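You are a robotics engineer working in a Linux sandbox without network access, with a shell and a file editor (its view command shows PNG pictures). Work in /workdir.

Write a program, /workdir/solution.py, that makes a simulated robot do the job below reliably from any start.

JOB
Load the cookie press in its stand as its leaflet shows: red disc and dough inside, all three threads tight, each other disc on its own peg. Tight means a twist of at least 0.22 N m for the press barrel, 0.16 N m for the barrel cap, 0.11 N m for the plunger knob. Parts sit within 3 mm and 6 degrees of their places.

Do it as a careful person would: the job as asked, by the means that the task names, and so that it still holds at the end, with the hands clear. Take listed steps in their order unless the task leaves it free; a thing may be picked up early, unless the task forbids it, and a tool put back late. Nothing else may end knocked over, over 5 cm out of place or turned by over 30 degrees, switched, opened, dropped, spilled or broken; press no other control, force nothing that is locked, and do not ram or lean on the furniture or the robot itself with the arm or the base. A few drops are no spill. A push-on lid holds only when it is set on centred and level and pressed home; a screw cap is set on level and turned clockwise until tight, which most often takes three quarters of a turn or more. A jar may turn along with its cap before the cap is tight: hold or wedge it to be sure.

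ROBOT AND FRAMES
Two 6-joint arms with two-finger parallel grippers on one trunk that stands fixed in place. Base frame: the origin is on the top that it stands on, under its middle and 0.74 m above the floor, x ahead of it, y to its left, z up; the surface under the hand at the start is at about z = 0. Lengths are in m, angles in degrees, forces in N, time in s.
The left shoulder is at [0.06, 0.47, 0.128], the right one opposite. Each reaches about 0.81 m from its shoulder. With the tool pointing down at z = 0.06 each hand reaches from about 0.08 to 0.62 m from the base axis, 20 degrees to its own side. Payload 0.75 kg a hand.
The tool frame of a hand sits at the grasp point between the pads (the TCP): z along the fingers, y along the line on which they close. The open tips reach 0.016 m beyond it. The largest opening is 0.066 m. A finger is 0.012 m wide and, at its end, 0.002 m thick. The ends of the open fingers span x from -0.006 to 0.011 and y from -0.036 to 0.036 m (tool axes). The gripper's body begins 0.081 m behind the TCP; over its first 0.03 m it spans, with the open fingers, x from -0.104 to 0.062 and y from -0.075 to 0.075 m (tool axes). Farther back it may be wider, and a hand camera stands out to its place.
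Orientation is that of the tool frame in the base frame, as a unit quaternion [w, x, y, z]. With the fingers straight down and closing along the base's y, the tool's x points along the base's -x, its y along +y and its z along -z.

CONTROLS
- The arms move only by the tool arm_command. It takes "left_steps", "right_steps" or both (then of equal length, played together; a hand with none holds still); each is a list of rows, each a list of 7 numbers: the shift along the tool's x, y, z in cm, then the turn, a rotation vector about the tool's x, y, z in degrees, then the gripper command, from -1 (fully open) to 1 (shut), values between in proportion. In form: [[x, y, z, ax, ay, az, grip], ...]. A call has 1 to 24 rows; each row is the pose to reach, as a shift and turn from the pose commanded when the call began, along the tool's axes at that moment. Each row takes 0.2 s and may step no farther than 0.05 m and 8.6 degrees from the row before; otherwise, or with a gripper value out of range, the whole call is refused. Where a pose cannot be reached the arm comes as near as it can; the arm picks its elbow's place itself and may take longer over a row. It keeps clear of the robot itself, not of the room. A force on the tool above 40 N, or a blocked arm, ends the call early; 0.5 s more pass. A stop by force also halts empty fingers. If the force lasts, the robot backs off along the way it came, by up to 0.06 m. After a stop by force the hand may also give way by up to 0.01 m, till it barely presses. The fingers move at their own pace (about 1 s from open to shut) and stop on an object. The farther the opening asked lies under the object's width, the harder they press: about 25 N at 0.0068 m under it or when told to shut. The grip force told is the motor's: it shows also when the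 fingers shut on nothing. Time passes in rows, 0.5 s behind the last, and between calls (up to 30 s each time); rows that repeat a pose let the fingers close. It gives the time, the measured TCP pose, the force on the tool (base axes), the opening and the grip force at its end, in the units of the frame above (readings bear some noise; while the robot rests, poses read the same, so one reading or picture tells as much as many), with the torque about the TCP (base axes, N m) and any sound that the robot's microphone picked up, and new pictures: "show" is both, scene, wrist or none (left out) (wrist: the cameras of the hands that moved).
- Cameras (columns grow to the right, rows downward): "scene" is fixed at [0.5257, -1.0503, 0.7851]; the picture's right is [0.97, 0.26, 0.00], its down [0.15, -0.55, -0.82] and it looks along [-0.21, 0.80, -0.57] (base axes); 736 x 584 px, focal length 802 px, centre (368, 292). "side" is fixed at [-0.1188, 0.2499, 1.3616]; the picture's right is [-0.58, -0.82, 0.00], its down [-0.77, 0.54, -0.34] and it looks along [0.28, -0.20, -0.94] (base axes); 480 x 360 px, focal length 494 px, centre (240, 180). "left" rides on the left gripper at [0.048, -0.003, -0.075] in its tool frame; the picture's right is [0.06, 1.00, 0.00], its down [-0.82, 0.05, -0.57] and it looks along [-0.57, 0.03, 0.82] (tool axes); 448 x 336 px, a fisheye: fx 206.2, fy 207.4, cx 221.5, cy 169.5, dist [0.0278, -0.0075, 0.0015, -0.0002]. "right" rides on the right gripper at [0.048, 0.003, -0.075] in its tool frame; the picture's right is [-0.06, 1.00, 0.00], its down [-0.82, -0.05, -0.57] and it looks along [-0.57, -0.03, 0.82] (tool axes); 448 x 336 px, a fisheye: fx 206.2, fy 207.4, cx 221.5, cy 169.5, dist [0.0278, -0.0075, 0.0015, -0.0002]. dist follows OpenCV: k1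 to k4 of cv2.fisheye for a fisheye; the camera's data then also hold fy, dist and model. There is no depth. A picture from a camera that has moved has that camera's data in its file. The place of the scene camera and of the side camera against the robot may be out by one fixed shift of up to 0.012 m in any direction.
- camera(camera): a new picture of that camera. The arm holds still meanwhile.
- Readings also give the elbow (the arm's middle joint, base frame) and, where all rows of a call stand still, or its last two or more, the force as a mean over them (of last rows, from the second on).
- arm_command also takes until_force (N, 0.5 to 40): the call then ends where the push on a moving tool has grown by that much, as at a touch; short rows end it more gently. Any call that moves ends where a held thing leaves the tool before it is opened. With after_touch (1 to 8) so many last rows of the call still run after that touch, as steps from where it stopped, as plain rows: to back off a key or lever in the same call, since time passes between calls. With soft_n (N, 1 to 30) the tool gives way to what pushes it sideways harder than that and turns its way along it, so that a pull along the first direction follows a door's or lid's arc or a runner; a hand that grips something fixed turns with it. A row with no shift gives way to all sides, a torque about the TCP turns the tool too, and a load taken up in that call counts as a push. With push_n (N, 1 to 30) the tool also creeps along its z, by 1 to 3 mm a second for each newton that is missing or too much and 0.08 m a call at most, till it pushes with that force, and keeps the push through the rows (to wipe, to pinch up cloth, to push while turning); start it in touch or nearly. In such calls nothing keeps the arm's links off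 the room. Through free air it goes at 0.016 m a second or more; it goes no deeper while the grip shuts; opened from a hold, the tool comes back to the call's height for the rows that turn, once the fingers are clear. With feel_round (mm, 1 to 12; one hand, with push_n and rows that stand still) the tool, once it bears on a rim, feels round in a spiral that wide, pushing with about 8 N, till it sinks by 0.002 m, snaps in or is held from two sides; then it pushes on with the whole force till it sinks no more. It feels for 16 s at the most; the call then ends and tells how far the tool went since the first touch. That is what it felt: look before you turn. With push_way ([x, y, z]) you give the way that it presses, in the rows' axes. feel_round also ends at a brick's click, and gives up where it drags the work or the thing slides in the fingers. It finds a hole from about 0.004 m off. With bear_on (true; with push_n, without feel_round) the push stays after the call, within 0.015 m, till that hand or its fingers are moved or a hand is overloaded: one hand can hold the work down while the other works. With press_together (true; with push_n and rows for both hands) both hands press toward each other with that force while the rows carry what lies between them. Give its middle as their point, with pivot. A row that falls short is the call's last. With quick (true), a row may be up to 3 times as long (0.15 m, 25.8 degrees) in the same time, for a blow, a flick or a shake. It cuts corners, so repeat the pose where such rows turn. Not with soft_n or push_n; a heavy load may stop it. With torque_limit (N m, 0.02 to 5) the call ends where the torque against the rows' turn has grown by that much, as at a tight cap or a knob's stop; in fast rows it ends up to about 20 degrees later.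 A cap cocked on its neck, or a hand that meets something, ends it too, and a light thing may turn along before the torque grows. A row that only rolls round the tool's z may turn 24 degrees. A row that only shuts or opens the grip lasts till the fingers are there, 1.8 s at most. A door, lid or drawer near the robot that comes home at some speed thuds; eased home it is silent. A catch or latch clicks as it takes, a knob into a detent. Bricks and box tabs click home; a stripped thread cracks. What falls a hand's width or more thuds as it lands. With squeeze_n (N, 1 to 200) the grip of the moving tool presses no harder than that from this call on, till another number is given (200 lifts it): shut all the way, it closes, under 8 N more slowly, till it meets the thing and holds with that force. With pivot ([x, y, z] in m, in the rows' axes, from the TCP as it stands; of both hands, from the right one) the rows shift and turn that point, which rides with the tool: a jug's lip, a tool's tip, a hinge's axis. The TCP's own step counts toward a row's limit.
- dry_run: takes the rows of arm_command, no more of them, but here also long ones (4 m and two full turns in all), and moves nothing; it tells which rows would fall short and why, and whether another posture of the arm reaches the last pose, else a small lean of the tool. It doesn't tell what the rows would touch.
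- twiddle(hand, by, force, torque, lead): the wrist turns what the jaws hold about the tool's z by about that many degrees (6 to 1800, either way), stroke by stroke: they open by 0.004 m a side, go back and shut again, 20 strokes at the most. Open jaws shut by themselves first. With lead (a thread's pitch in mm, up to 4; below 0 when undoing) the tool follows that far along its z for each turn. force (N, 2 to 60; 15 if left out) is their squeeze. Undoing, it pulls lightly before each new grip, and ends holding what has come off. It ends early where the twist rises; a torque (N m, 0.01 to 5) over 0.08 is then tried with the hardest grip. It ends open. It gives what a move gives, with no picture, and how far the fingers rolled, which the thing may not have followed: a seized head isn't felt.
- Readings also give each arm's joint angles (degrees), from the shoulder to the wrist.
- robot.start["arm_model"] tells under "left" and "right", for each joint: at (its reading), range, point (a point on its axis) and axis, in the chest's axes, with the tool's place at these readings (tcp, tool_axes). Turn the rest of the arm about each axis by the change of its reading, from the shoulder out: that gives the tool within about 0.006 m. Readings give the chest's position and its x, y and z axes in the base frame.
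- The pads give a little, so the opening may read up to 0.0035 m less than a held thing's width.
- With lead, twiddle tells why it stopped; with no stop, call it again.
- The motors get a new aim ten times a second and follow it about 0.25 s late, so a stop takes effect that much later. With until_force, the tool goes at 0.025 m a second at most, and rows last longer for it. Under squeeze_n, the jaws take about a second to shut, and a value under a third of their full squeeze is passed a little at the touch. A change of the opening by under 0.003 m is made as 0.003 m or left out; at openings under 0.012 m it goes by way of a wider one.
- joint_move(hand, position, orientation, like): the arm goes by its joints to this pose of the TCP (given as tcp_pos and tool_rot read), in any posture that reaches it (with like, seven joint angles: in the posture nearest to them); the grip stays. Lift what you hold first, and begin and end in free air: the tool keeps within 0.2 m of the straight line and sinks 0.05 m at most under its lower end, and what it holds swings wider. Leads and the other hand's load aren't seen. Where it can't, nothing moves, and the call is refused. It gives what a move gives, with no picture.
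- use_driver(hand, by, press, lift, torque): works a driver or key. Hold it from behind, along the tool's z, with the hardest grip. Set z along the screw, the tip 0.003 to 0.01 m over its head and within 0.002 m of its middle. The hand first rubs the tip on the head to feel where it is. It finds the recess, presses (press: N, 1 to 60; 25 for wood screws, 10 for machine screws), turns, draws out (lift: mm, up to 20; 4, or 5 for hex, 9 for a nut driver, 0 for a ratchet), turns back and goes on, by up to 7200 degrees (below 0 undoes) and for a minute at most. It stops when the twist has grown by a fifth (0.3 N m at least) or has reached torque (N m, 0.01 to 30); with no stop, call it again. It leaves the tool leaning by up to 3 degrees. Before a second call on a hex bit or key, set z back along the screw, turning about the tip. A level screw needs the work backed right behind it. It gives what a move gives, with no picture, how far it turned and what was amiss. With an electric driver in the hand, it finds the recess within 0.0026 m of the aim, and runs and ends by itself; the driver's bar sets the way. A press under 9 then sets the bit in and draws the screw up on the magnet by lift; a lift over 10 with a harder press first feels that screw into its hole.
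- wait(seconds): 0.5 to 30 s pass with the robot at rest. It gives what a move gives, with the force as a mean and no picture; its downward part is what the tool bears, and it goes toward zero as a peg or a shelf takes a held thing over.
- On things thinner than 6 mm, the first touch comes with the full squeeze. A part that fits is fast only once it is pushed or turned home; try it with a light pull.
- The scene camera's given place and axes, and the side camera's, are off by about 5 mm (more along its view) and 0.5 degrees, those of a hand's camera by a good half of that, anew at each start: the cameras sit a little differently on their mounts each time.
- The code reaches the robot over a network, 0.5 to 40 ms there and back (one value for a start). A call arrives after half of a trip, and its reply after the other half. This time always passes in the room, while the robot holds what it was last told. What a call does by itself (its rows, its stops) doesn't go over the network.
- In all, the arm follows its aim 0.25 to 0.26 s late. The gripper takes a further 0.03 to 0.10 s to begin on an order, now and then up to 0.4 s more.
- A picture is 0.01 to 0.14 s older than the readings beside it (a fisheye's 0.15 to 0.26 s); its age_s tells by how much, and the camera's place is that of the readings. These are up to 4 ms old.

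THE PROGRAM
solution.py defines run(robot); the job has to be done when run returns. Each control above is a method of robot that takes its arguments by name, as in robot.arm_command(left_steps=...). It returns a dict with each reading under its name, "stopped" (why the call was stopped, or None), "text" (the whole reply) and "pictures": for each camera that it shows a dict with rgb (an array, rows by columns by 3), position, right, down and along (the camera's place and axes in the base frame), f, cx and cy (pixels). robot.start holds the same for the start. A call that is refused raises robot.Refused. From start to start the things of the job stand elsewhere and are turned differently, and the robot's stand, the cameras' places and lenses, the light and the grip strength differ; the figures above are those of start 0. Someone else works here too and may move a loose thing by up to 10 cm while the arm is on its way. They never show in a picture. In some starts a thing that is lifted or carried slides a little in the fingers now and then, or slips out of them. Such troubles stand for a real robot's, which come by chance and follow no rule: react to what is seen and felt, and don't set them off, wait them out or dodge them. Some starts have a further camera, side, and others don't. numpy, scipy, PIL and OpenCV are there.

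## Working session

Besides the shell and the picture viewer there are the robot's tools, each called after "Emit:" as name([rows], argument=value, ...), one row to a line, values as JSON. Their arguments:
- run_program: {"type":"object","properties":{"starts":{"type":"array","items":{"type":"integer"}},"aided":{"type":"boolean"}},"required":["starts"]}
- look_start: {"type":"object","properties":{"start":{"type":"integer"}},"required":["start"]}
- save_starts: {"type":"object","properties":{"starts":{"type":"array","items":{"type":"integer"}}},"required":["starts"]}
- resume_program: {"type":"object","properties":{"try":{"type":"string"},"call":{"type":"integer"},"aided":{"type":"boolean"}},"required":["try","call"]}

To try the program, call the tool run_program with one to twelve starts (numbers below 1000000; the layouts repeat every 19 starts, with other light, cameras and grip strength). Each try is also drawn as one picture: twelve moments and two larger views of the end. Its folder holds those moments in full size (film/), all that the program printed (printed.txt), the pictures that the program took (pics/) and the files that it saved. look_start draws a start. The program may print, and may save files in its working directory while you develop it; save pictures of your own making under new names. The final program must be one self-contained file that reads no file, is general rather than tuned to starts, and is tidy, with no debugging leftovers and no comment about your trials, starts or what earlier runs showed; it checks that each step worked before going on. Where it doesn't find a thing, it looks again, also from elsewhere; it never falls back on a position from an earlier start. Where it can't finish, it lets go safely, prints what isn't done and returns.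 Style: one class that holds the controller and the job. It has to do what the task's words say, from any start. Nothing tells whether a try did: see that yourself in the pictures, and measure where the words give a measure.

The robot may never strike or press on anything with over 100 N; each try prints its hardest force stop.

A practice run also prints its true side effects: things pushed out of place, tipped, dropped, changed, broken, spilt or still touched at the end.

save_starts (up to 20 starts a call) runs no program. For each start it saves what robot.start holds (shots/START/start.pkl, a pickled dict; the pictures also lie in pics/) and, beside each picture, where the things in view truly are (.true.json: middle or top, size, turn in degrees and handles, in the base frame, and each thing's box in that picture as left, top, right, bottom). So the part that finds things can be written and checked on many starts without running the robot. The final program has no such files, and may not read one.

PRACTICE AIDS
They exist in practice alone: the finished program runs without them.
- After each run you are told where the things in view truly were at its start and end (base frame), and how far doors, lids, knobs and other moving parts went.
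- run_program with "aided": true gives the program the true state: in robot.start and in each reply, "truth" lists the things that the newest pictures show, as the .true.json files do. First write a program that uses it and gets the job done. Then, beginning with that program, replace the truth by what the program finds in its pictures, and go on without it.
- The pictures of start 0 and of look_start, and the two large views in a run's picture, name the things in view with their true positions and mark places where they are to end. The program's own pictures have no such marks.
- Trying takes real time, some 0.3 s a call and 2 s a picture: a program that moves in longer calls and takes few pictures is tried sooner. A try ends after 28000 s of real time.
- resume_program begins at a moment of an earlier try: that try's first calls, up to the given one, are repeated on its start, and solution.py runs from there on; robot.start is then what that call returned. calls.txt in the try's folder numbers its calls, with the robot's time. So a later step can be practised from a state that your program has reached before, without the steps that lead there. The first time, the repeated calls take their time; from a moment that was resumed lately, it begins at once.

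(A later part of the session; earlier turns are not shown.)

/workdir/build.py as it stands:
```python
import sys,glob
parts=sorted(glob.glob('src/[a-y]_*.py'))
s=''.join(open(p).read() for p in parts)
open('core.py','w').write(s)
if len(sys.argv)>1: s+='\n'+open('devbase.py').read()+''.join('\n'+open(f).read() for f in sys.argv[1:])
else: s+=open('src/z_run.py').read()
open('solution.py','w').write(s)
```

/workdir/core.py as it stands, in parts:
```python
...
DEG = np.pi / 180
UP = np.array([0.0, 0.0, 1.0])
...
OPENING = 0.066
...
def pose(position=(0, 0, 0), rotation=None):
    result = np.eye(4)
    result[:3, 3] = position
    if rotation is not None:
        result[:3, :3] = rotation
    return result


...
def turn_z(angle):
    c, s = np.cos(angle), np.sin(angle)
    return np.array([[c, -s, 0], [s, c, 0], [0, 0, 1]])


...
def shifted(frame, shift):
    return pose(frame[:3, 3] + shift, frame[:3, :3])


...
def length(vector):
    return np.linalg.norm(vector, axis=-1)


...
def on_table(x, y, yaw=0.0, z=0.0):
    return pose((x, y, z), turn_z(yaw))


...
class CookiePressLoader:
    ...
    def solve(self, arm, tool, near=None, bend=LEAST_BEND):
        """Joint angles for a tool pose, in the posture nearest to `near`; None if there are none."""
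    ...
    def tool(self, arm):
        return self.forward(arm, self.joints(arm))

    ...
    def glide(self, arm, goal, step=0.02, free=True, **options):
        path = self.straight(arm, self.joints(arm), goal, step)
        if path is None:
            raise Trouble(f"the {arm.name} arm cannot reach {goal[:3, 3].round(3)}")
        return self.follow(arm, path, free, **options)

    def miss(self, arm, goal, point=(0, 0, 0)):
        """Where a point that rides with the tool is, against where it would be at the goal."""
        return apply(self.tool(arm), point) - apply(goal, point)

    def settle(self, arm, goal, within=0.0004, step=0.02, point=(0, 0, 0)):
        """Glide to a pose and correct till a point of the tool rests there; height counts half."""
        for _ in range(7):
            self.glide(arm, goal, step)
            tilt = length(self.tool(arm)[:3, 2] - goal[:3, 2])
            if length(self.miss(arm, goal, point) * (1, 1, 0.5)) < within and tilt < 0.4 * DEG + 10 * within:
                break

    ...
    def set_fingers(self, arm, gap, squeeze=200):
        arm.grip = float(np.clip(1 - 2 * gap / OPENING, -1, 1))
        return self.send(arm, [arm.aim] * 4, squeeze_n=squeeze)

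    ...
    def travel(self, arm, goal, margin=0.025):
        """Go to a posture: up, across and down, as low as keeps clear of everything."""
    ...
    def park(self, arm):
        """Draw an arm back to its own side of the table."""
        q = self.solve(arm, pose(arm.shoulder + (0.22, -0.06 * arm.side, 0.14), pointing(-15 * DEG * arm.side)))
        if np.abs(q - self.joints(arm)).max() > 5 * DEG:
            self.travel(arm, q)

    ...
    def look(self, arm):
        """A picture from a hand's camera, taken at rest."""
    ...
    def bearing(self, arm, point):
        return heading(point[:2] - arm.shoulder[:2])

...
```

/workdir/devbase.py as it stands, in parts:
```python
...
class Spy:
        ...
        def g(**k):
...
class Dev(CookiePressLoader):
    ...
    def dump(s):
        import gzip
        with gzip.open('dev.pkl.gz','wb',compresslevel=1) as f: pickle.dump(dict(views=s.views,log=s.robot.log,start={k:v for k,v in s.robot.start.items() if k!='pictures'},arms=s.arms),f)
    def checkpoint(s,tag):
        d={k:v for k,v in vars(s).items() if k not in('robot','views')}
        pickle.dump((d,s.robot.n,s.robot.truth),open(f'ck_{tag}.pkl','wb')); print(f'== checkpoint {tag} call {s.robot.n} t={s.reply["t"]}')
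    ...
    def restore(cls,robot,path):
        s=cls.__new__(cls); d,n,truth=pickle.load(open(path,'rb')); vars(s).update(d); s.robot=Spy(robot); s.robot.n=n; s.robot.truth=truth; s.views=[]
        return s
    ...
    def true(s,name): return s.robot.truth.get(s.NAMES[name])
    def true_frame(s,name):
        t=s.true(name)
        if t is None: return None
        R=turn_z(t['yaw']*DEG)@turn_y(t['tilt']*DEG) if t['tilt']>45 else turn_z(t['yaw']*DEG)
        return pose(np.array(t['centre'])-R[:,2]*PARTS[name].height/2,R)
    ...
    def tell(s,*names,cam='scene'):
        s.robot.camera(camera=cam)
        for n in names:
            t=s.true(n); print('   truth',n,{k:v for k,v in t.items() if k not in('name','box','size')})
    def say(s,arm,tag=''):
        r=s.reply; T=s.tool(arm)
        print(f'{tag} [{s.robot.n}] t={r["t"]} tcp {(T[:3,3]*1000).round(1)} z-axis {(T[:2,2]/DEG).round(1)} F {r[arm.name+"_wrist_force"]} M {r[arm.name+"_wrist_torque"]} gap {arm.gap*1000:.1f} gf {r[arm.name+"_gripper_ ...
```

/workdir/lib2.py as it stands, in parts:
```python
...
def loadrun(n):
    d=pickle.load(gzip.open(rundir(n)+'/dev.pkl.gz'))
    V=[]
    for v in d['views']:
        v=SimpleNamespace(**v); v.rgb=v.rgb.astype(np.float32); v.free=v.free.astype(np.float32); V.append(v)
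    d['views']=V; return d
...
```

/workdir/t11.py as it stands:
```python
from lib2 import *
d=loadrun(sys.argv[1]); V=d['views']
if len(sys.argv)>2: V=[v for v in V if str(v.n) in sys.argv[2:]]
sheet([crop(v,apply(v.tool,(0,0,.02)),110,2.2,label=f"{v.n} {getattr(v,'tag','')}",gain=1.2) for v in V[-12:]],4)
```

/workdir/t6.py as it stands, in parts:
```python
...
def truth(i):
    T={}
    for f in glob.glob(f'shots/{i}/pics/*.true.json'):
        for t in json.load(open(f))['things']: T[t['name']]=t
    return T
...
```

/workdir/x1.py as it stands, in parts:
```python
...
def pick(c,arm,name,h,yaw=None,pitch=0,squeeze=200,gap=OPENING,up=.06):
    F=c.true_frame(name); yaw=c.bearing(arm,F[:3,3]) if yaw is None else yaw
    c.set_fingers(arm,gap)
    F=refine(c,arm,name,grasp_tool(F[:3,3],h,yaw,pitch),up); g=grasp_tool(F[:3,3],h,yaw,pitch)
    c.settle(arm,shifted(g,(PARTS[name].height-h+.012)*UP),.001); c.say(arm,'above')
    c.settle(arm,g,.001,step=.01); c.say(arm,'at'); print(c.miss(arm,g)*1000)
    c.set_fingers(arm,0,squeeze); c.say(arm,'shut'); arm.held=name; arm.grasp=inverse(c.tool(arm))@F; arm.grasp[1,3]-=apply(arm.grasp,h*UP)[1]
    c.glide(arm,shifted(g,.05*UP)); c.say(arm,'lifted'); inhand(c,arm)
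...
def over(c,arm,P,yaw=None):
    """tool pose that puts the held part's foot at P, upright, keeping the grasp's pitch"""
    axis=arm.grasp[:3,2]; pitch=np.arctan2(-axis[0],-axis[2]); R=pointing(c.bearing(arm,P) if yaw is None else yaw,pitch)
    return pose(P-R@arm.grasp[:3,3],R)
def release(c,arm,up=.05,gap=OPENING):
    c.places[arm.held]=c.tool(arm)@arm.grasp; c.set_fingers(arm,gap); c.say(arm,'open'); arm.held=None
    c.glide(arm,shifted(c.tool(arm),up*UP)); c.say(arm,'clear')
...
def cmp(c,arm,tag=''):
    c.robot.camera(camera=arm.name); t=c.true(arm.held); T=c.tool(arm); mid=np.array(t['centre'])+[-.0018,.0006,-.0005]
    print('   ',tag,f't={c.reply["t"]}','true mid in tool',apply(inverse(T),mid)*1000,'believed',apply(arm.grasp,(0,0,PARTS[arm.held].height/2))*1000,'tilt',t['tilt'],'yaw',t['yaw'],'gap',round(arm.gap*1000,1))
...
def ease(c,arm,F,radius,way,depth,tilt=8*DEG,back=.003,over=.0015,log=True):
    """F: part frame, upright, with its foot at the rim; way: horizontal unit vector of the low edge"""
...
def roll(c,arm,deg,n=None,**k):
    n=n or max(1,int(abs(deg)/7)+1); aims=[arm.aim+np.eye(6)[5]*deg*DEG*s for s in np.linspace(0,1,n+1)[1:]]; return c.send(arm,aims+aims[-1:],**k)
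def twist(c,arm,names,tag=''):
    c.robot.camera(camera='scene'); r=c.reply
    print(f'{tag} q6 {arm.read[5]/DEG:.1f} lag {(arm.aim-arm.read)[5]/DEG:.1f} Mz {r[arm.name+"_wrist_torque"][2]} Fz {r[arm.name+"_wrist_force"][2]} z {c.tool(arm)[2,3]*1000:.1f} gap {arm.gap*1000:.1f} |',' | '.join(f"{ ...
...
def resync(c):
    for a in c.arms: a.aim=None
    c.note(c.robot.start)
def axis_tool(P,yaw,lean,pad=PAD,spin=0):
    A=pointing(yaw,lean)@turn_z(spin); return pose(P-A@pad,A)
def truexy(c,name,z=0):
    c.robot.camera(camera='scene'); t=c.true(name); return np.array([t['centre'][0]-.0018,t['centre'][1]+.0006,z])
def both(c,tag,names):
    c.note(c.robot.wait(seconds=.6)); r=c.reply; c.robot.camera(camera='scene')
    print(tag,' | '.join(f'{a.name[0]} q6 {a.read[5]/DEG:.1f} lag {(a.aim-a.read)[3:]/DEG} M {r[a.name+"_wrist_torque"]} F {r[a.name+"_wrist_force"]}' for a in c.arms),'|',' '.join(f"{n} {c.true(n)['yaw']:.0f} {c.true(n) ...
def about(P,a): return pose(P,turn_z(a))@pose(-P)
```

```bash
cd /workdir && head -8 runs/027_start0/printed.txt; python3 t11.py 27; ls runs/027_start0/film
```

```text
shut [321] t=336.5 tcp [266.7 -81.4 126.3] z-axis [ 9.2 17.2] F [1.1, 0.3, 0.2] M [0.0, 0.04, -0.02] gap 51.0 gf 24.5 stop None
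at [339] t=353.9 tcp [270.2 -74.9  46.7] z-axis [-18.5 -41.4] F [2.7, -3.4, -1.0] M [0.01, 0.01, -0.06] gap 65.8 gf 0.1 stop None
shut [342] t=356.4 tcp [270.3 -74.8  47.5] z-axis [-18.4 -41.4] F [0.1, -1.8, 1.2] M [0.0, -0.03, 0.02] gap 60.1 gf 24.4 stop None
held l q6 102.8 lag [-0.16 -0.02  0.01] M [-0.01, 0.02, 0.0] F [1.2, -1.9, -0.2] | r q6 1.1 lag [ 0.05 -0.32  0.32] M [0.03, -0.01, 0.06] F [-0.1, 0.2, -0.3] | barrel -39 0.034 ring -33 0.025
== checkpoint hold call 344 t=357.5
2.5 l q6 103.3 lag [-0.37 -0.02 -0.49] M [0.0, 0.13, -0.19] F [1.7, -4.0, -0.4] | r q6 3.2 lag [-0.18 -0.03  1.93] M [0.0, 0.01, 0.17] F [0.1, 0.6, 7.6] | barrel -40 0.034 ring -34 0.025
5.0 l q6 103.9 lag [-0.45 -0.01 -1.09] M [0.02, 0.07, -0.34] F [2.3, -4.7, -0.2] | r q6 5.9 lag [-0.    0.3   2.89] M [0.13, -0.1, 0.44] F [-0.9, -0.3, 5.8] | barrel -41 0.034 ring -35 0.025
7.5 l q6 104.2 lag [-0.54 -0.03 -1.39] M [0.02, 0.06, -0.42] F [2.7, -2.8, -0.4] | r q6 8.7 lag [0.05 0.19 3.74] M [-0.03, 0.0, 0.49] F [-1.3, -3.2, 4.7] | barrel -43 0.034 ring -35 0.025
00_224s.png
01_250s.png
02_282s.png
03_316s.png
04_326s.png
05_358s.png
06_364s.png
07_368s.png
08_373s.png
09_377s.png
10_382s.png
11_384s.png
```

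View /workdir/runs/027_start0/film.png

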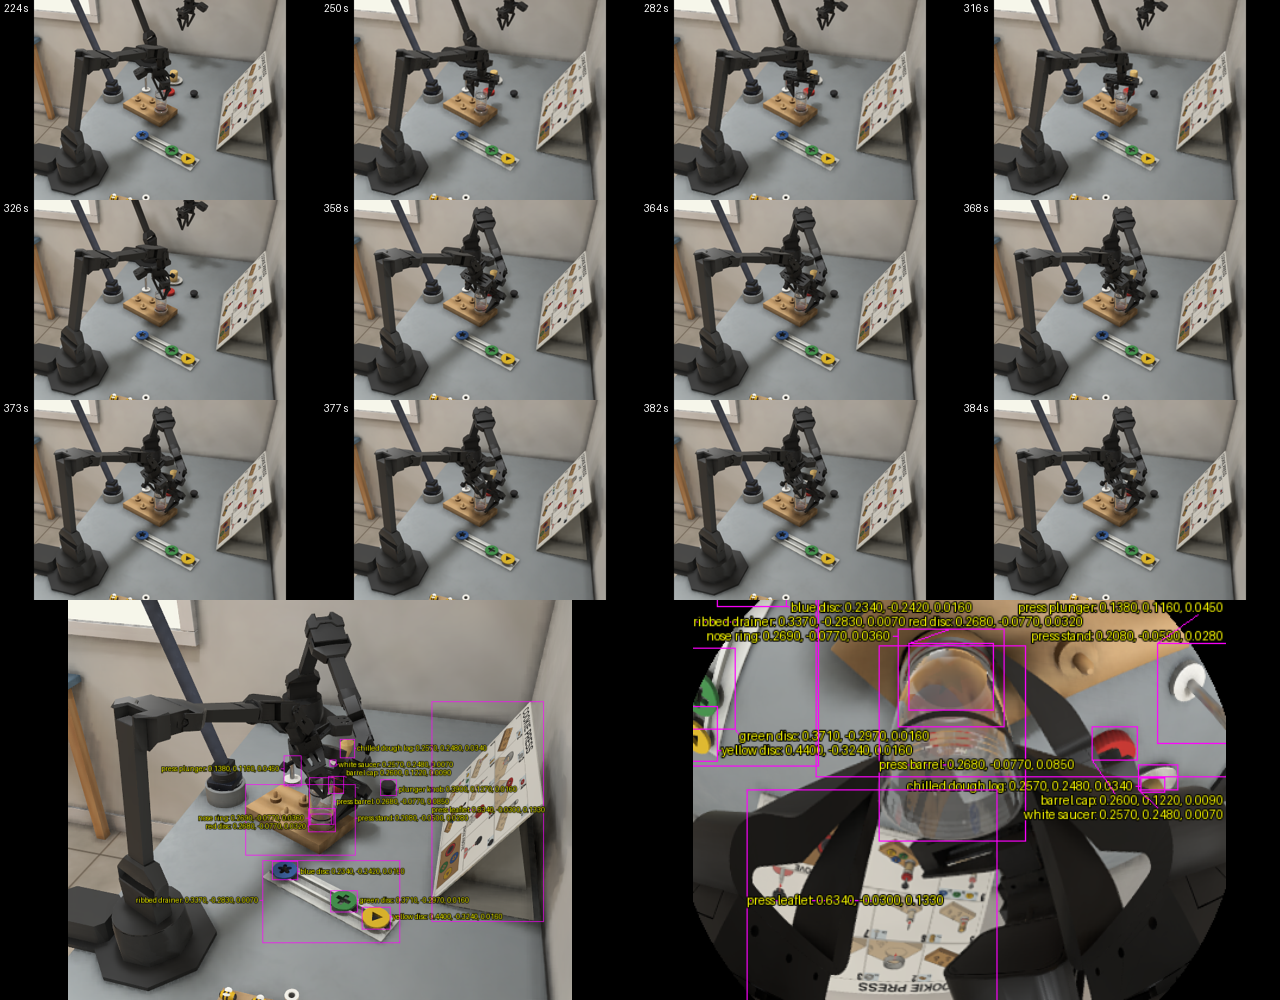

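```bash
cd /workdir && python3 - <<'EOF'
from lib2 import *
d=loadrun(27)
for v in d['views']: print(v.n,v.t,[(n,v.truth[n]['foot_top_z'],v.truth[n]['centre'],v.truth[n]['tilt']) for n in('press barrel','nose ring')])
for n,name,k,o in d['log'][:32]: print(n,name,o['t'],o['right_tcp_pos'],o['right_wrist_force'],o['right_finger_gap'])
EOF
```

```text
325 340.8 [('press barrel', [0.032, 0.132], [0.27, -0.08, 0.082], 0), ('nose ring', [0.023, 0.043], [0.27, -0.08, 0.033], 0)]
334 348.7 [('press barrel', [0.033, 0.133], [0.27, -0.079, 0.083], 0), ('nose ring', [0.024, 0.044], [0.27, -0.079, 0.034], 0)]
341 354.9 [('press barrel', [0.033, 0.134], [0.27, -0.079, 0.084], 0), ('nose ring', [0.024, 0.045], [0.27, -0.079, 0.035], 0)]Traceback (most recent call last):
  File "<stdin>", line 4, in <module>
KeyError: 't'
```

View /workdir/v/a.png

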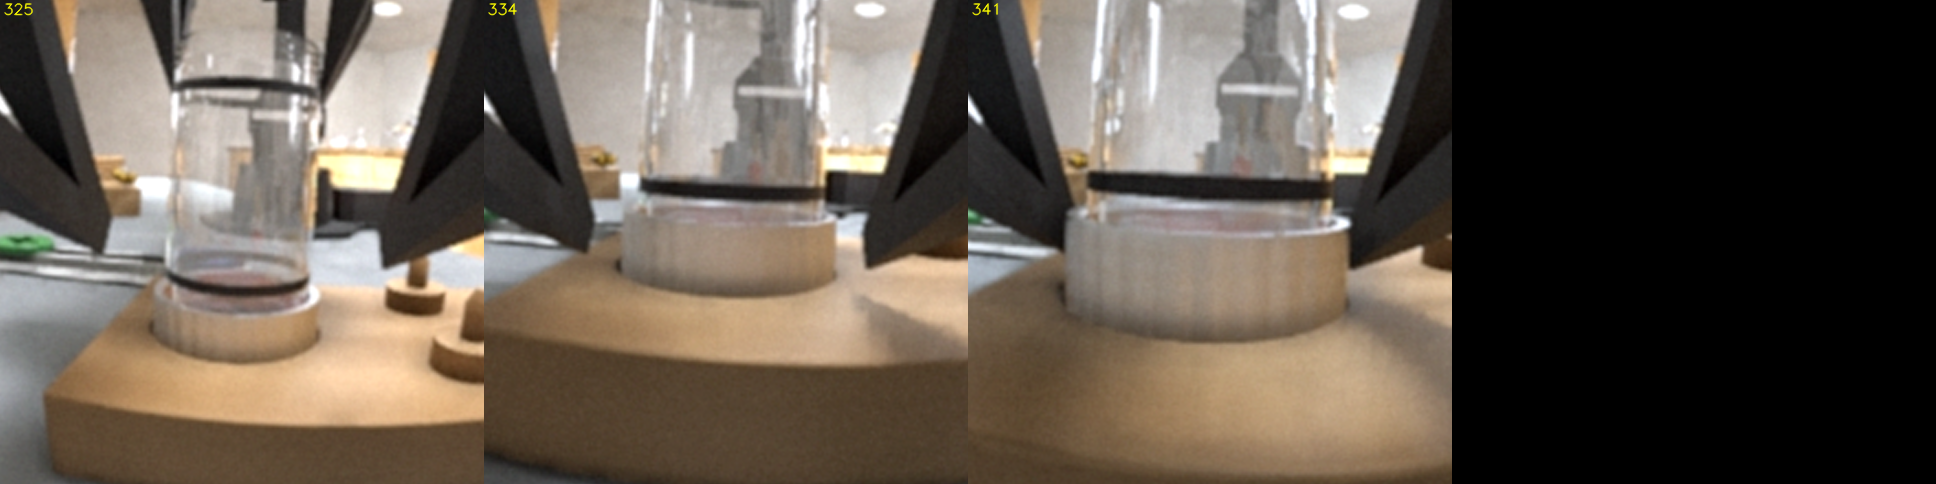

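```bash
cd /workdir && cat >> x1.py <<'EOF'
def lower(c,arm,g,z0,z1,n,tag=''):
    for z in np.linspace(z0,z1,n+1)[1:]:
        c.glide(arm,shifted(g,z*UP),step=.004,free=False); print(f'   {tag} aim {z*1000:.1f} miss',c.miss(arm,shifted(g,z*UP))*1000,c.reply[arm.name+'_wrist_force'])
EOF
cat > e4.py <<'EOF'
def run(robot):
    c=Dev.restore(robot,'/workdir/runs/027_start0/ck_hold.pkl'); L,R=c.arms
    try:
        N=['barrel','ring']; W=truexy(c,'barrel'); g=c.tool(R)
        c.glide(R,about(W,-7*DEG)@g,free=False); both(c,'tight',N); c.glide(R,about(W,-3*DEG)@g,free=False)
        c.set_fingers(R,OPENING); c.set_fingers(L,OPENING); both(c,'open',N)
        h=c.tool(L); back=-h[:3,2]*(1,1,0); back/=length(back)
        c.glide(L,shifted(h,.05*back+.01*UP)); c.glide(R,shifted(g,.05*UP)); c.park(R); both(c,'clear',N)
        pick(c,L,'dough',.052,pitch=25*DEG,squeeze=4,gap=.06)
        W=truexy(c,'barrel'); g=over(c,L,W+.131*UP); c.travel(L,c.solve(L,shifted(g,.025*UP))); c.look(L); c.settle(L,shifted(g,.004*UP),point=L.grasp[:3,3]); cmp(c,L); c.look(L); c.checkpoint('dough')
        lower(c,L,g,.004,-.04,6); cmp(c,L); c.look(L)
        release(c,L,gap=.056); c.tell('dough','barrel'); c.places.pop('dough')
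        pick(c,L,'plunger',.068,pitch=25*DEG,gap=.04)
        W=truexy(c,'barrel'); g=over(c,L,W+.131*UP); c.travel(L,c.solve(L,shifted(g,.025*UP))); c.look(L); c.settle(L,shifted(g,.004*UP),point=L.grasp[:3,3]); cmp(c,L); c.look(L); c.checkpoint('plunger')
        lower(c,L,g,.004,-.012,4); cmp(c,L); c.look(L)
    except Exception: traceback.print_exc(file=sys.stdout)
    c.dump()
EOF
python3 build.py x1.py e4.py
```

```text
(no output)
```

Emit:
resume_program(try="027_start0", call=344, aided=true)

```text
start 0: the program ran to its end; ended at 437 s after 86 calls; force stops 0; side effects: press plunger is still touched; picture: runs/028_start0/film.png
truly, at the start (base frame, m): press stand middle [0.207, -0.053, 0.028], turned 155.0 degrees; nose ring middle [0.43, 0.34, 0.01], turned -38.0 degrees; blue disc middle [0.234, -0.242, 0.016], turned -112.0 degrees; red disc middle [0.302, -0.269, 0.016], turned -112.0 degrees; green disc middle [0.371, -0.297, 0.016], turned -112.0 degrees; yellow disc middle [0.44, -0.324, 0.016], turned -112.0 degrees; chilled dough log middle [0.257, 0.248, 0.034], turned -75.0 degrees; press plunger middle [0.138, 0.116, 0.045], turned 68.0 degrees; press barrel middle [0.481, 0.205, 0.026], turned -3.0 degrees; barrel cap middle [0.26, 0.122, 0.009], turned 176.0 degrees; plunger knob middle [0.39, 0.127, 0.016], turned -73.0 degrees; white saucer middle [0.257, 0.248, 0.007], turned -75.0 degrees; ribbed drainer middle [0.337, -0.283, 0.007], turned -112.0 degrees; press leaflet middle [0.634, -0.03, 0.133], turned -90.0 degrees
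truly, at the end (base frame, m): press stand middle [0.208, -0.051, 0.028], turned 156.0 degrees; nose ring middle [0.27, -0.08, 0.032], turned -34.0 degrees; blue disc middle [0.234, -0.242, 0.016], turned -112.0 degrees; red disc middle [0.269, -0.08, 0.028], turned -51.0 degrees; green disc middle [0.371, -0.297, 0.016], turned -112.0 degrees; yellow disc middle [0.44, -0.324, 0.016], turned -112.0 degrees; chilled dough log middle [0.271, -0.081, 0.061], turned -97.0 degrees; press plunger middle [0.271, -0.079, 0.168], turned 77.0 degrees; press barrel middle [0.27, -0.08, 0.081], turned -41.0 degrees; barrel cap middle [0.26, 0.122, 0.009], turned 176.0 degrees; plunger knob middle [0.39, 0.127, 0.016], turned -73.0 degrees; sugar bee middle [0.305, -0.58, 0.038], turned 0.0 degrees; sugar bee middle [0.253, -0.58, 0.038], turned 0.0 degrees; cake pillar middle [0.357, -0.58, 0.05], turned -90.0 degrees; ribbed drainer middle [0.337, -0.283, 0.007], turned -112.0 degrees; sugar bee middle [0.305, -0.635, 0.038], turned 0.0 degrees
F [0.0, -0.1, -2.9] M [-0.05, -0.07, 0.01] gap 38.4 gf 2.7 stop None
in hand [-1.2  0.6 -0. ] tool-frame foot [23.74  1.21 59.06] was [26.04  0.05 56.82] 0.52 56
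   true foot [256. 251.  54.] believed [254.92 250.58  52.72] tilt 0
     t=397.8 true mid in tool [13.57  0.73 27.36] believed [13.25  0.02 29.69] tilt 2 yaw -96.0 gap 38.4
== checkpoint dough call 387 t=398.8
    aim -3.3 miss [ 1.84  0.08 -3.12] [-1.6, 0.3, 0.5]
    aim -10.7 miss [-0.39  0.47 -0.89] [2.3, -4.8, 1.2]
    aim -18.0 miss [0.02 0.82 1.12] [1.7, -6.4, -0.2]
    aim -25.3 miss [ 0.84  0.15 -4.01] [0.2, 0.1, 0.1]
    aim -32.7 miss [ 0.27 -0.19 -0.89] [1.5, -4.7, -0.1]
    aim -40.0 miss [-0.96 -0.37  1.22] [1.2, -4.1, -0.5]
     t=405.7 true mid in tool [12.44  0.17 27.54] believed [13.25  0.02 29.69] tilt 1 yaw -96.0 gap 38.4
open [397] t=408.3 tcp [267.3 -78.2 155. ] z-axis [  8.8 -23. ] F [1.9, -3.8, 0.5] M [0.05, 0.05, 0.01] gap 56.4 gf 0.1 stop None
clear [398] t=409.6 tcp [266.8 -79.6 204. ] z-axis [  8.8 -23.1] F [-1.0, 3.4, -1.6] M [-0.03, -0.03, -0.01] gap 56.4 gf 0.1 stop None
   truth dough {'centre': [0.271, -0.081, 0.061], 'yaw': -97.0, 'tilt': 0, 'foot_top_z': [0.031, 0.091]}
   truth barrel {'centre': [0.27, -0.08, 0.081], 'yaw': -41.0, 'tilt': 0, 'foot_top_z': [0.031, 0.131]}
plunger seen [-1.73  0.78  0.72] 0.81
above [407] t=417.9 tcp [136.6 116.9 113.7] z-axis [  5.5 -23.7] F [-1.5, 0.0, 0.3] M [-0.03, -0.03, 0.02] gap 40.4 gf 0.0 stop None
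at [408] t=419.4 tcp [136.8 117.   79.9] z-axis [  4.9 -23.7] F [-0.1, -1.0, 1.7] M [0.05, -0.02, -0.01] gap 40.4 gf 0.0 stop None
[ 0.71 -0.39  0.46]
shut [409] t=421.2 tcp [137.4 117.4  79.4] z-axis [  5.1 -23.7] F [-0.2, 0.4, 5.9] M [0.1, -0.03, -0.01] gap 10.9 gf 24.9 stop None
lifted [410] t=422.5 tcp [136.1 119.9 126.6] z-axis [  5.2 -23.3] F [1.3, -0.6, -3.5] M [-0.1, 0.02, 0.03] gap 10.9 gf 24.9 stop None
in hand [ 0.73  1.01 -0.01] tool-frame foot [32.58  0.49 70.92] was [32.98  0.21 71.43] 0.8 73
   true foot [138. 119.  48.] believed [136.19 119.85  48.35] tilt 0
     t=430.6 true mid in tool [13.8   1.16 30.79] believed [13.91  0.07 30.67] tilt 0 yaw 77.0 gap 10.9
== checkpoint plunger call 423 t=431.6
    aim 0.0 miss [ 1.69 -0.76  2.27] [1.9, -5.9, 0.5]
    aim -4.0 miss [1.3  0.01 3.66] [2.2, -3.7, -0.3]
    aim -8.0 miss [ 0.11 -1.19 -5.16] [0.9, -0.4, 1.5]
    aim -12.0 miss [0.45 1.01 3.86] [1.4, -5.8, 0.0]
     t=435.9 true mid in tool [14.07  0.87 30.99] believed [13.91  0.07 30.67] tilt 1 yaw 77.0 gap 10.9
```

```bash
cd /workdir && head -36 runs/028_start0/printed.txt | cut -c1-230; python3 t11.py 28
```

```text
tight l q6 104.3 lag [-0.36 -0.03 -1.49] M [0.03, 0.06, -0.41] F [2.1, -1.3, 0.1] | r q6 8.1 lag [ 0.07 -0.15  3.53] M [0.03, -0.06, 0.46] F [-1.5, -1.5, 1.4] | barrel -42 0.034 ring -35 0.025
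open l q6 102.6 lag [-0.55  0.    0.21] M [-0.04, -0.01, 0.09] F [0.3, -0.2, -1.7] | r q6 4.9 lag [-0.18 -0.19  0.29] M [0.06, -0.04, 0.02] F [-0.2, 0.1, -0.1] | barrel -41 0.031 ring -34 0.022
clear l q6 107.0 lag [-0.62 -0.01  0.75] M [-0.05, -0.01, 0.07] F [1.7, -2.1, -1.2] | r q6 1.4 lag [-0.02  0.21  0.08] M [0.05, -0.02, -0.01] F [0.8, 0.7, 0.3] | barrel -41 0.031 ring -34 0.022
dough seen [-1.05  0.21 -1.15] 1.0
above [367] t=379.9 tcp [255.2 248.4  85.6] z-axis [ 15.9 -18.2] F [-0.1, 0.9, 0.5] M [0.0, -0.06, -0.02] gap 60.0 gf 0.0 stop None
at [369] t=381.9 tcp [256.4 248.8  65. ] z-axis [ 16.3 -18.1] F [2.5, -1.1, -0.1] M [0.08, 0.07, -0.03] gap 60.0 gf 0.0 stop None
[ 0.88  0.12 -0.64]
shut [370] t=385.1 tcp [255.6 248.8  65.4] z-axis [ 16.3 -18.2] F [1.9, -2.1, 0.8] M [0.02, 0.07, 0.0] gap 38.4 gf 2.8 stop None
lifted [371] t=386.5 tcp [254.8 251.1 114.9] z-axis [ 15.9 -18.1] F [0.0, -0.1, -2.9] M [-0.05, -0.07, 0.01] gap 38.4 gf 2.7 stop None
in hand [-1.2  0.6 -0. ] tool-frame foot [23.74  1.21 59.06] was [26.04  0.05 56.82] 0.52 56
   true foot [256. 251.  54.] believed [254.92 250.58  52.72] tilt 0
     t=397.8 true mid in tool [13.57  0.73 27.36] believed [13.25  0.02 29.69] tilt 2 yaw -96.0 gap 38.4
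== checkpoint dough call 387 t=398.8
    aim -3.3 miss [ 1.84  0.08 -3.12] [-1.6, 0.3, 0.5]
    aim -10.7 miss [-0.39  0.47 -0.89] [2.3, -4.8, 1.2]
    aim -18.0 miss [0.02 0.82 1.12] [1.7, -6.4, -0.2]
    aim -25.3 miss [ 0.84  0.15 -4.01] [0.2, 0.1, 0.1]
    aim -32.7 miss [ 0.27 -0.19 -0.89] [1.5, -4.7, -0.1]
    aim -40.0 miss [-0.96 -0.37  1.22] [1.2, -4.1, -0.5]
     t=405.7 true mid in tool [12.44  0.17 27.54] believed [13.25  0.02 29.69] tilt 1 yaw -96.0 gap 38.4
open [397] t=408.3 tcp [267.3 -78.2 155. ] z-axis [  8.8 -23. ] F [1.9, -3.8, 0.5] M [0.05, 0.05, 0.01] gap 56.4 gf 0.1 stop None
clear [398] t=409.6 tcp [266.8 -79.6 204. ] z-axis [  8.8 -23.1] F [-1.0, 3.4, -1.6] M [-0.03, -0.03, -0.01] gap 56.4 gf 0.1 stop None
   truth dough {'centre': [0.271, -0.081, 0.061], 'yaw': -97.0, 'tilt': 0, 'foot_top_z': [0.031, 0.091]}
   truth barrel {'centre': [0.27, -0.08, 0.081], 'yaw': -41.0, 'tilt': 0, 'foot_top_z': [0.031, 0.131]}
plunger seen [-1.73  0.78  0.72] 0.81
above [407] t=417.9 tcp [136.6 116.9 113.7] z-axis [  5.5 -23.7] F [-1.5, 0.0, 0.3] M [-0.03, -0.03, 0.02] gap 40.4 gf 0.0 stop None
at [408] t=419.4 tcp [136.8 117.   79.9] z-axis [  4.9 -23.7] F [-0.1, -1.0, 1.7] M [0.05, -0.02, -0.01] gap 40.4 gf 0.0 stop None
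[ 0.71 -0.39  0.46]
shut [409] t=421.2 tcp [137.4 117.4  79.4] z-axis [  5.1 -23.7] F [-0.2, 0.4, 5.9] M [0.1, -0.03, -0.01] gap 10.9 gf 24.9 stop None
lifted [410] t=422.5 tcp [136.1 119.9 126.6] z-axis [  5.2 -23.3] F [1.3, -0.6, -3.5] M [-0.1, 0.02, 0.03] gap 10.9 gf 24.9 stop None
in hand [ 0.73  1.01 -0.01] tool-frame foot [32.58  0.49 70.92] was [32.98  0.21 71.43] 0.8 73
   true foot [138. 119.  48.] believed [136.19 119.85  48.35] tilt 0
     t=430.6 true mid in tool [13.8   1.16 30.79] believed [13.91  0.07 30.67] tilt 0 yaw 77.0 gap 10.9
== checkpoint plunger call 423 t=431.6
    aim 0.0 miss [ 1.69 -0.76  2.27] [1.9, -5.9, 0.5]
    aim -4.0 miss [1.3  0.01 3.66] [2.2, -3.7, -0.3]
```

View /workdir/v/a.png

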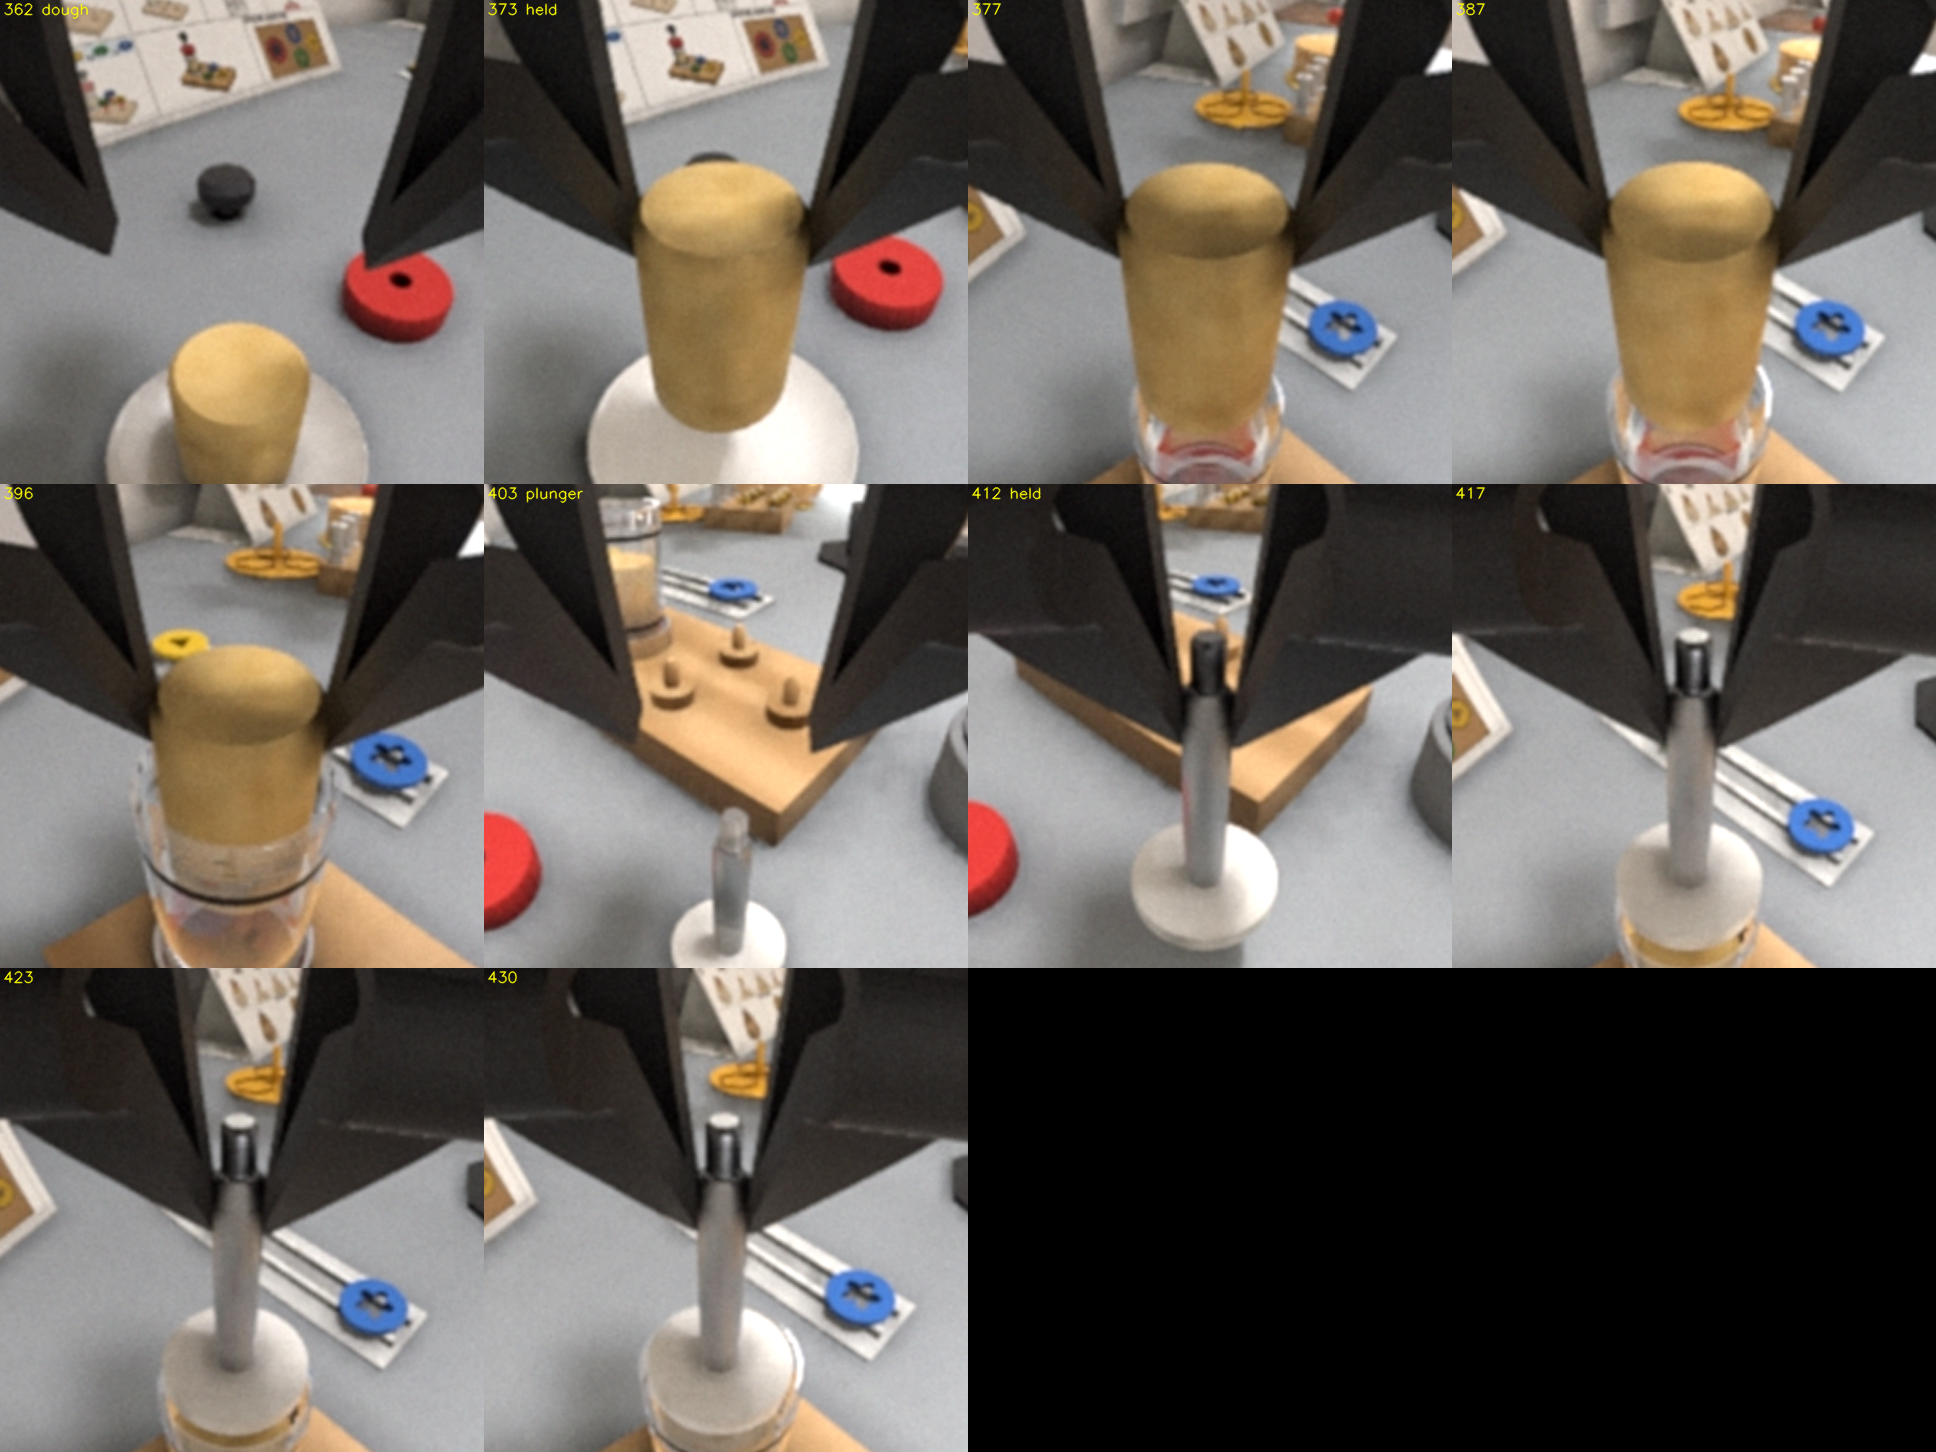

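```bash
cd /workdir && cat >> x1.py <<'EOF'
def runin(c,arm,name,h,strokes,press,N,gap=OPENING):
    P=truexy(c,name); t=c.true(name); z=t['foot_top_z'][0]; g=axis_tool(P+(z+h)*UP,c.bearing(arm,P),0,np.array([.001,0,.01]),-145*DEG)
    c.set_fingers(arm,gap); c.travel(arm,c.solve(arm,shifted(g,.06*UP))); c.look(arm)
    for k in range(strokes):
        g[2,3]=c.true(name)['foot_top_z'][0]+h+.01
        c.settle(arm,g,.0008,step=.01); c.set_fingers(arm,0); twist(c,arm,N,'shut')
        c.glide(arm,shifted(g,-press*UP),free=False); twist(c,arm,N,'press')
        for j in range(6): roll(c,arm,48); twist(c,arm,N)
        c.set_fingers(arm,gap); c.glide(arm,shifted(g@on_table(0,0,288*DEG),.02*UP),free=False); roll(c,arm,-288); twist(c,arm,N,'open')
    return g
EOF
cat > e4.py <<'EOF'
def run(robot):
    c=Dev.restore(robot,'/workdir/runs/028_start0/ck_plunger.pkl'); L,R=c.arms; c.robot.n=430; resync(c)
    try:
        W=truexy(c,'barrel'); g=over(c,L,W+.131*UP)
        c.glide(L,shifted(g,-.039*UP),step=.008,free=False); c.say(L); release(c,L,gap=.04); c.tell('plunger','dough'); c.places['plunger']=c.true_frame('plunger'); c.look(L)
        pick(c,L,'cap',.009,pitch=25*DEG)
        P=truexy(c,'plunger'); g=over(c,L,P+.181*UP); c.places.pop('plunger'); c.travel(L,c.solve(L,shifted(g,.025*UP))); c.look(L); c.settle(L,shifted(g,-.005*UP),point=L.grasp[:3,3]); cmp(c,L); c.look(L); c.checkpoint('cap')
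        W=truexy(c,'barrel'); g=over(c,L,W+.131*UP); c.settle(L,shifted(g,.008*UP),.001,step=.008); cmp(c,L); c.look(L); c.tell('plunger','cap')
        c.checkpoint('cap2')
        ease(c,L,c.tool(L)@L.grasp@pose((0,0,-.008)),.027,turn_z(c.bearing(L,W))[:,0],.012,tilt=0*DEG,back=0,over=0); c.look(L); c.tell('plunger','cap','barrel')
        release(c,L,up=.08); c.tell('plunger','cap'); c.park(L); c.checkpoint('capon')
        c.places['plunger']=c.true_frame('plunger')
        runin(c,R,'cap',.009,2,.005,['cap','barrel','plunger'])
    except Exception: traceback.print_exc(file=sys.stdout)
    c.dump()
EOF
python3 build.py x1.py e4.py
```

```text
(no output)
```

Emit:
resume_program(try="028_start0", call=430, aided=true)

```text
start 0: the program ran to its end; ended at 564 s after 117 calls; force stops 0; side effects: none; picture: runs/029_start0/film.png
truly, at the start (base frame, m): press stand middle [0.207, -0.053, 0.028], turned 155.0 degrees; nose ring middle [0.43, 0.34, 0.01], turned -38.0 degrees; blue disc middle [0.234, -0.242, 0.016], turned -112.0 degrees; red disc middle [0.302, -0.269, 0.016], turned -112.0 degrees; green disc middle [0.371, -0.297, 0.016], turned -112.0 degrees; yellow disc middle [0.44, -0.324, 0.016], turned -112.0 degrees; chilled dough log middle [0.257, 0.248, 0.034], turned -75.0 degrees; press plunger middle [0.138, 0.116, 0.045], turned 68.0 degrees; press barrel middle [0.481, 0.205, 0.026], turned -3.0 degrees; barrel cap middle [0.26, 0.122, 0.009], turned 176.0 degrees; plunger knob middle [0.39, 0.127, 0.016], turned -73.0 degrees; white saucer middle [0.257, 0.248, 0.007], turned -75.0 degrees; ribbed drainer middle [0.337, -0.283, 0.007], turned -112.0 degrees; press leaflet middle [0.634, -0.03, 0.133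], turned -90.0 degrees
truly, at the end (base frame, m): press stand middle [0.209, -0.051, 0.028], turned 156.0 degrees; nose ring middle [0.272, -0.079, 0.032], turned -78.0 degrees; blue disc middle [0.234, -0.242, 0.016], turned -112.0 degrees; red disc middle [0.271, -0.079, 0.028], turned -96.0 degrees; green disc middle [0.371, -0.297, 0.016], turned -112.0 degrees; yellow disc middle [0.44, -0.324, 0.016], turned -112.0 degrees; chilled dough log middle [0.271, -0.081, 0.061], turned -141.0 degrees; press plunger middle [0.272, -0.08, 0.136], turned 33.0 degrees; press barrel middle [0.272, -0.079, 0.081], turned -86.0 degrees; barrel cap middle [0.272, -0.079, 0.128], turned -47.0 degrees; plunger knob middle [0.39, 0.127, 0.016], turned -73.0 degrees; ribbed drainer middle [0.337, -0.283, 0.007], turned -112.0 degrees; white saucer middle [0.257, 0.248, 0.007], turned -75.0 degrees; press leaflet middle [0.634, -0.03, 0.133], turned -90.0 degrees
.1, -0.3] M [-0.02, -0.04, 0.04] gap 66.0 gf 0.0 stop None
clear [489] t=491.4 tcp [268.9 -77.9 223.7] z-axis [  9.  -23.1] F [-1.1, 5.4, -1.7] M [-0.07, -0.02, 0.0] gap 66.0 gf 0.1 stop None
   truth plunger {'centre': [0.272, -0.078, 0.136], 'yaw': 77.0, 'tilt': 0, 'foot_top_z': [0.091, 0.181]}
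   truth cap {'centre': [0.272, -0.079, 0.132], 'yaw': 166.0, 'tilt': 0, 'foot_top_z': [0.124, 0.141]}
== checkpoint capon call 491 t=493.2
shut q6 -143.8 lag -0.2 Mz 0.0 Fz 0.3 z 143.0 gap 60.6 | cap 166 0.124 t0 | barrel -40 0.031 t0 | plunger 77 0.091 t0
press q6 -143.8 lag -0.2 Mz -0.08 Fz 12.6 z 142.8 gap 60.6 | cap 167 0.124 t0 | barrel -40 0.031 t0 | plunger 77 0.091 t0
 q6 -96.5 lag 0.5 Mz 0.04 Fz 13.1 z 142.3 gap 60.6 | cap 120 0.123 t0 | barrel -41 0.031 t0 | plunger 77 0.091 t0
 q6 -48.3 lag 0.3 Mz 0.06 Fz 7.8 z 141.8 gap 60.4 | cap 72 0.123 t0 | barrel -41 0.031 t0 | plunger 77 0.091 t0
 q6 -0.4 lag 0.4 Mz 0.05 Fz 8.6 z 141.3 gap 60.4 | cap 24 0.123 t0 | barrel -41 0.031 t0 | plunger 77 0.091 t0
 q6 47.5 lag 0.5 Mz 0.03 Fz 7.5 z 140.7 gap 60.4 | cap -24 0.122 t0 | barrel -41 0.031 t0 | plunger 77 0.091 t0
 q6 95.7 lag 0.3 Mz 0.04 Fz 5.9 z 140.3 gap 60.4 | cap -72 0.122 t1 | barrel -41 0.031 t0 | plunger 77 0.091 t0
 q6 143.3 lag 0.7 Mz 0.03 Fz 6.3 z 139.6 gap 60.4 | cap -119 0.121 t0 | barrel -41 0.031 t0 | plunger 77 0.091 t0
open q6 -143.4 lag 0.0 Mz 0.02 Fz -2.5 z 164.9 gap 66.0 | cap -119 0.121 t0 | barrel -41 0.031 t0 | plunger 77 0.091 t0
shut q6 -144.0 lag 0.0 Mz 0.0 Fz 6.6 z 138.3 gap 59.8 | cap -119 0.121 t0 | barrel -41 0.031 t0 | plunger 77 0.091 t0
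press q6 -143.8 lag 0.4 Mz 0.05 Fz 10.2 z 138.1 gap 59.8 | cap -119 0.121 t0 | barrel -41 0.031 t0 | plunger 77 0.091 t0
 q6 -95.8 lag 0.4 Mz 0.01 Fz 8.6 z 137.7 gap 59.8 | cap -167 0.121 t0 | barrel -41 0.031 t0 | plunger 76 0.091 t0
 q6 -47.9 lag 0.5 Mz 0.03 Fz 6.3 z 137.4 gap 59.8 | cap 145 0.12 t0 | barrel -41 0.031 t0 | plunger 76 0.091 t0
 q6 0.0 lag 0.6 Mz 0.06 Fz 8.1 z 137.1 gap 59.8 | cap 97 0.12 t0 | barrel -41 0.031 t0 | plunger 76 0.091 t0
 q6 48.1 lag 0.5 Mz 0.05 Fz 6.3 z 136.6 gap 59.8 | cap 49 0.12 t0 | barrel -41 0.031 t0 | plunger 76 0.091 t0
 q6 95.4 lag 1.2 Mz 0.16 Fz 7.5 z 136.1 gap 59.8 | cap 1 0.119 t0 | barrel -42 0.031 t0 | plunger 76 0.091 t0
 q6 143.5 lag 1.1 Mz 0.15 Fz 4.6 z 135.7 gap 59.8 | cap -47 0.119 t0 | barrel -86 0.031 t0 | plunger 33 0.091 t0
open q6 -143.3 lag -0.1 Mz -0.02 Fz 0.4 z 163.2 gap 66.0 | cap -47 0.119 t0 | barrel -86 0.031 t0 | plunger 33 0.091 t0
```

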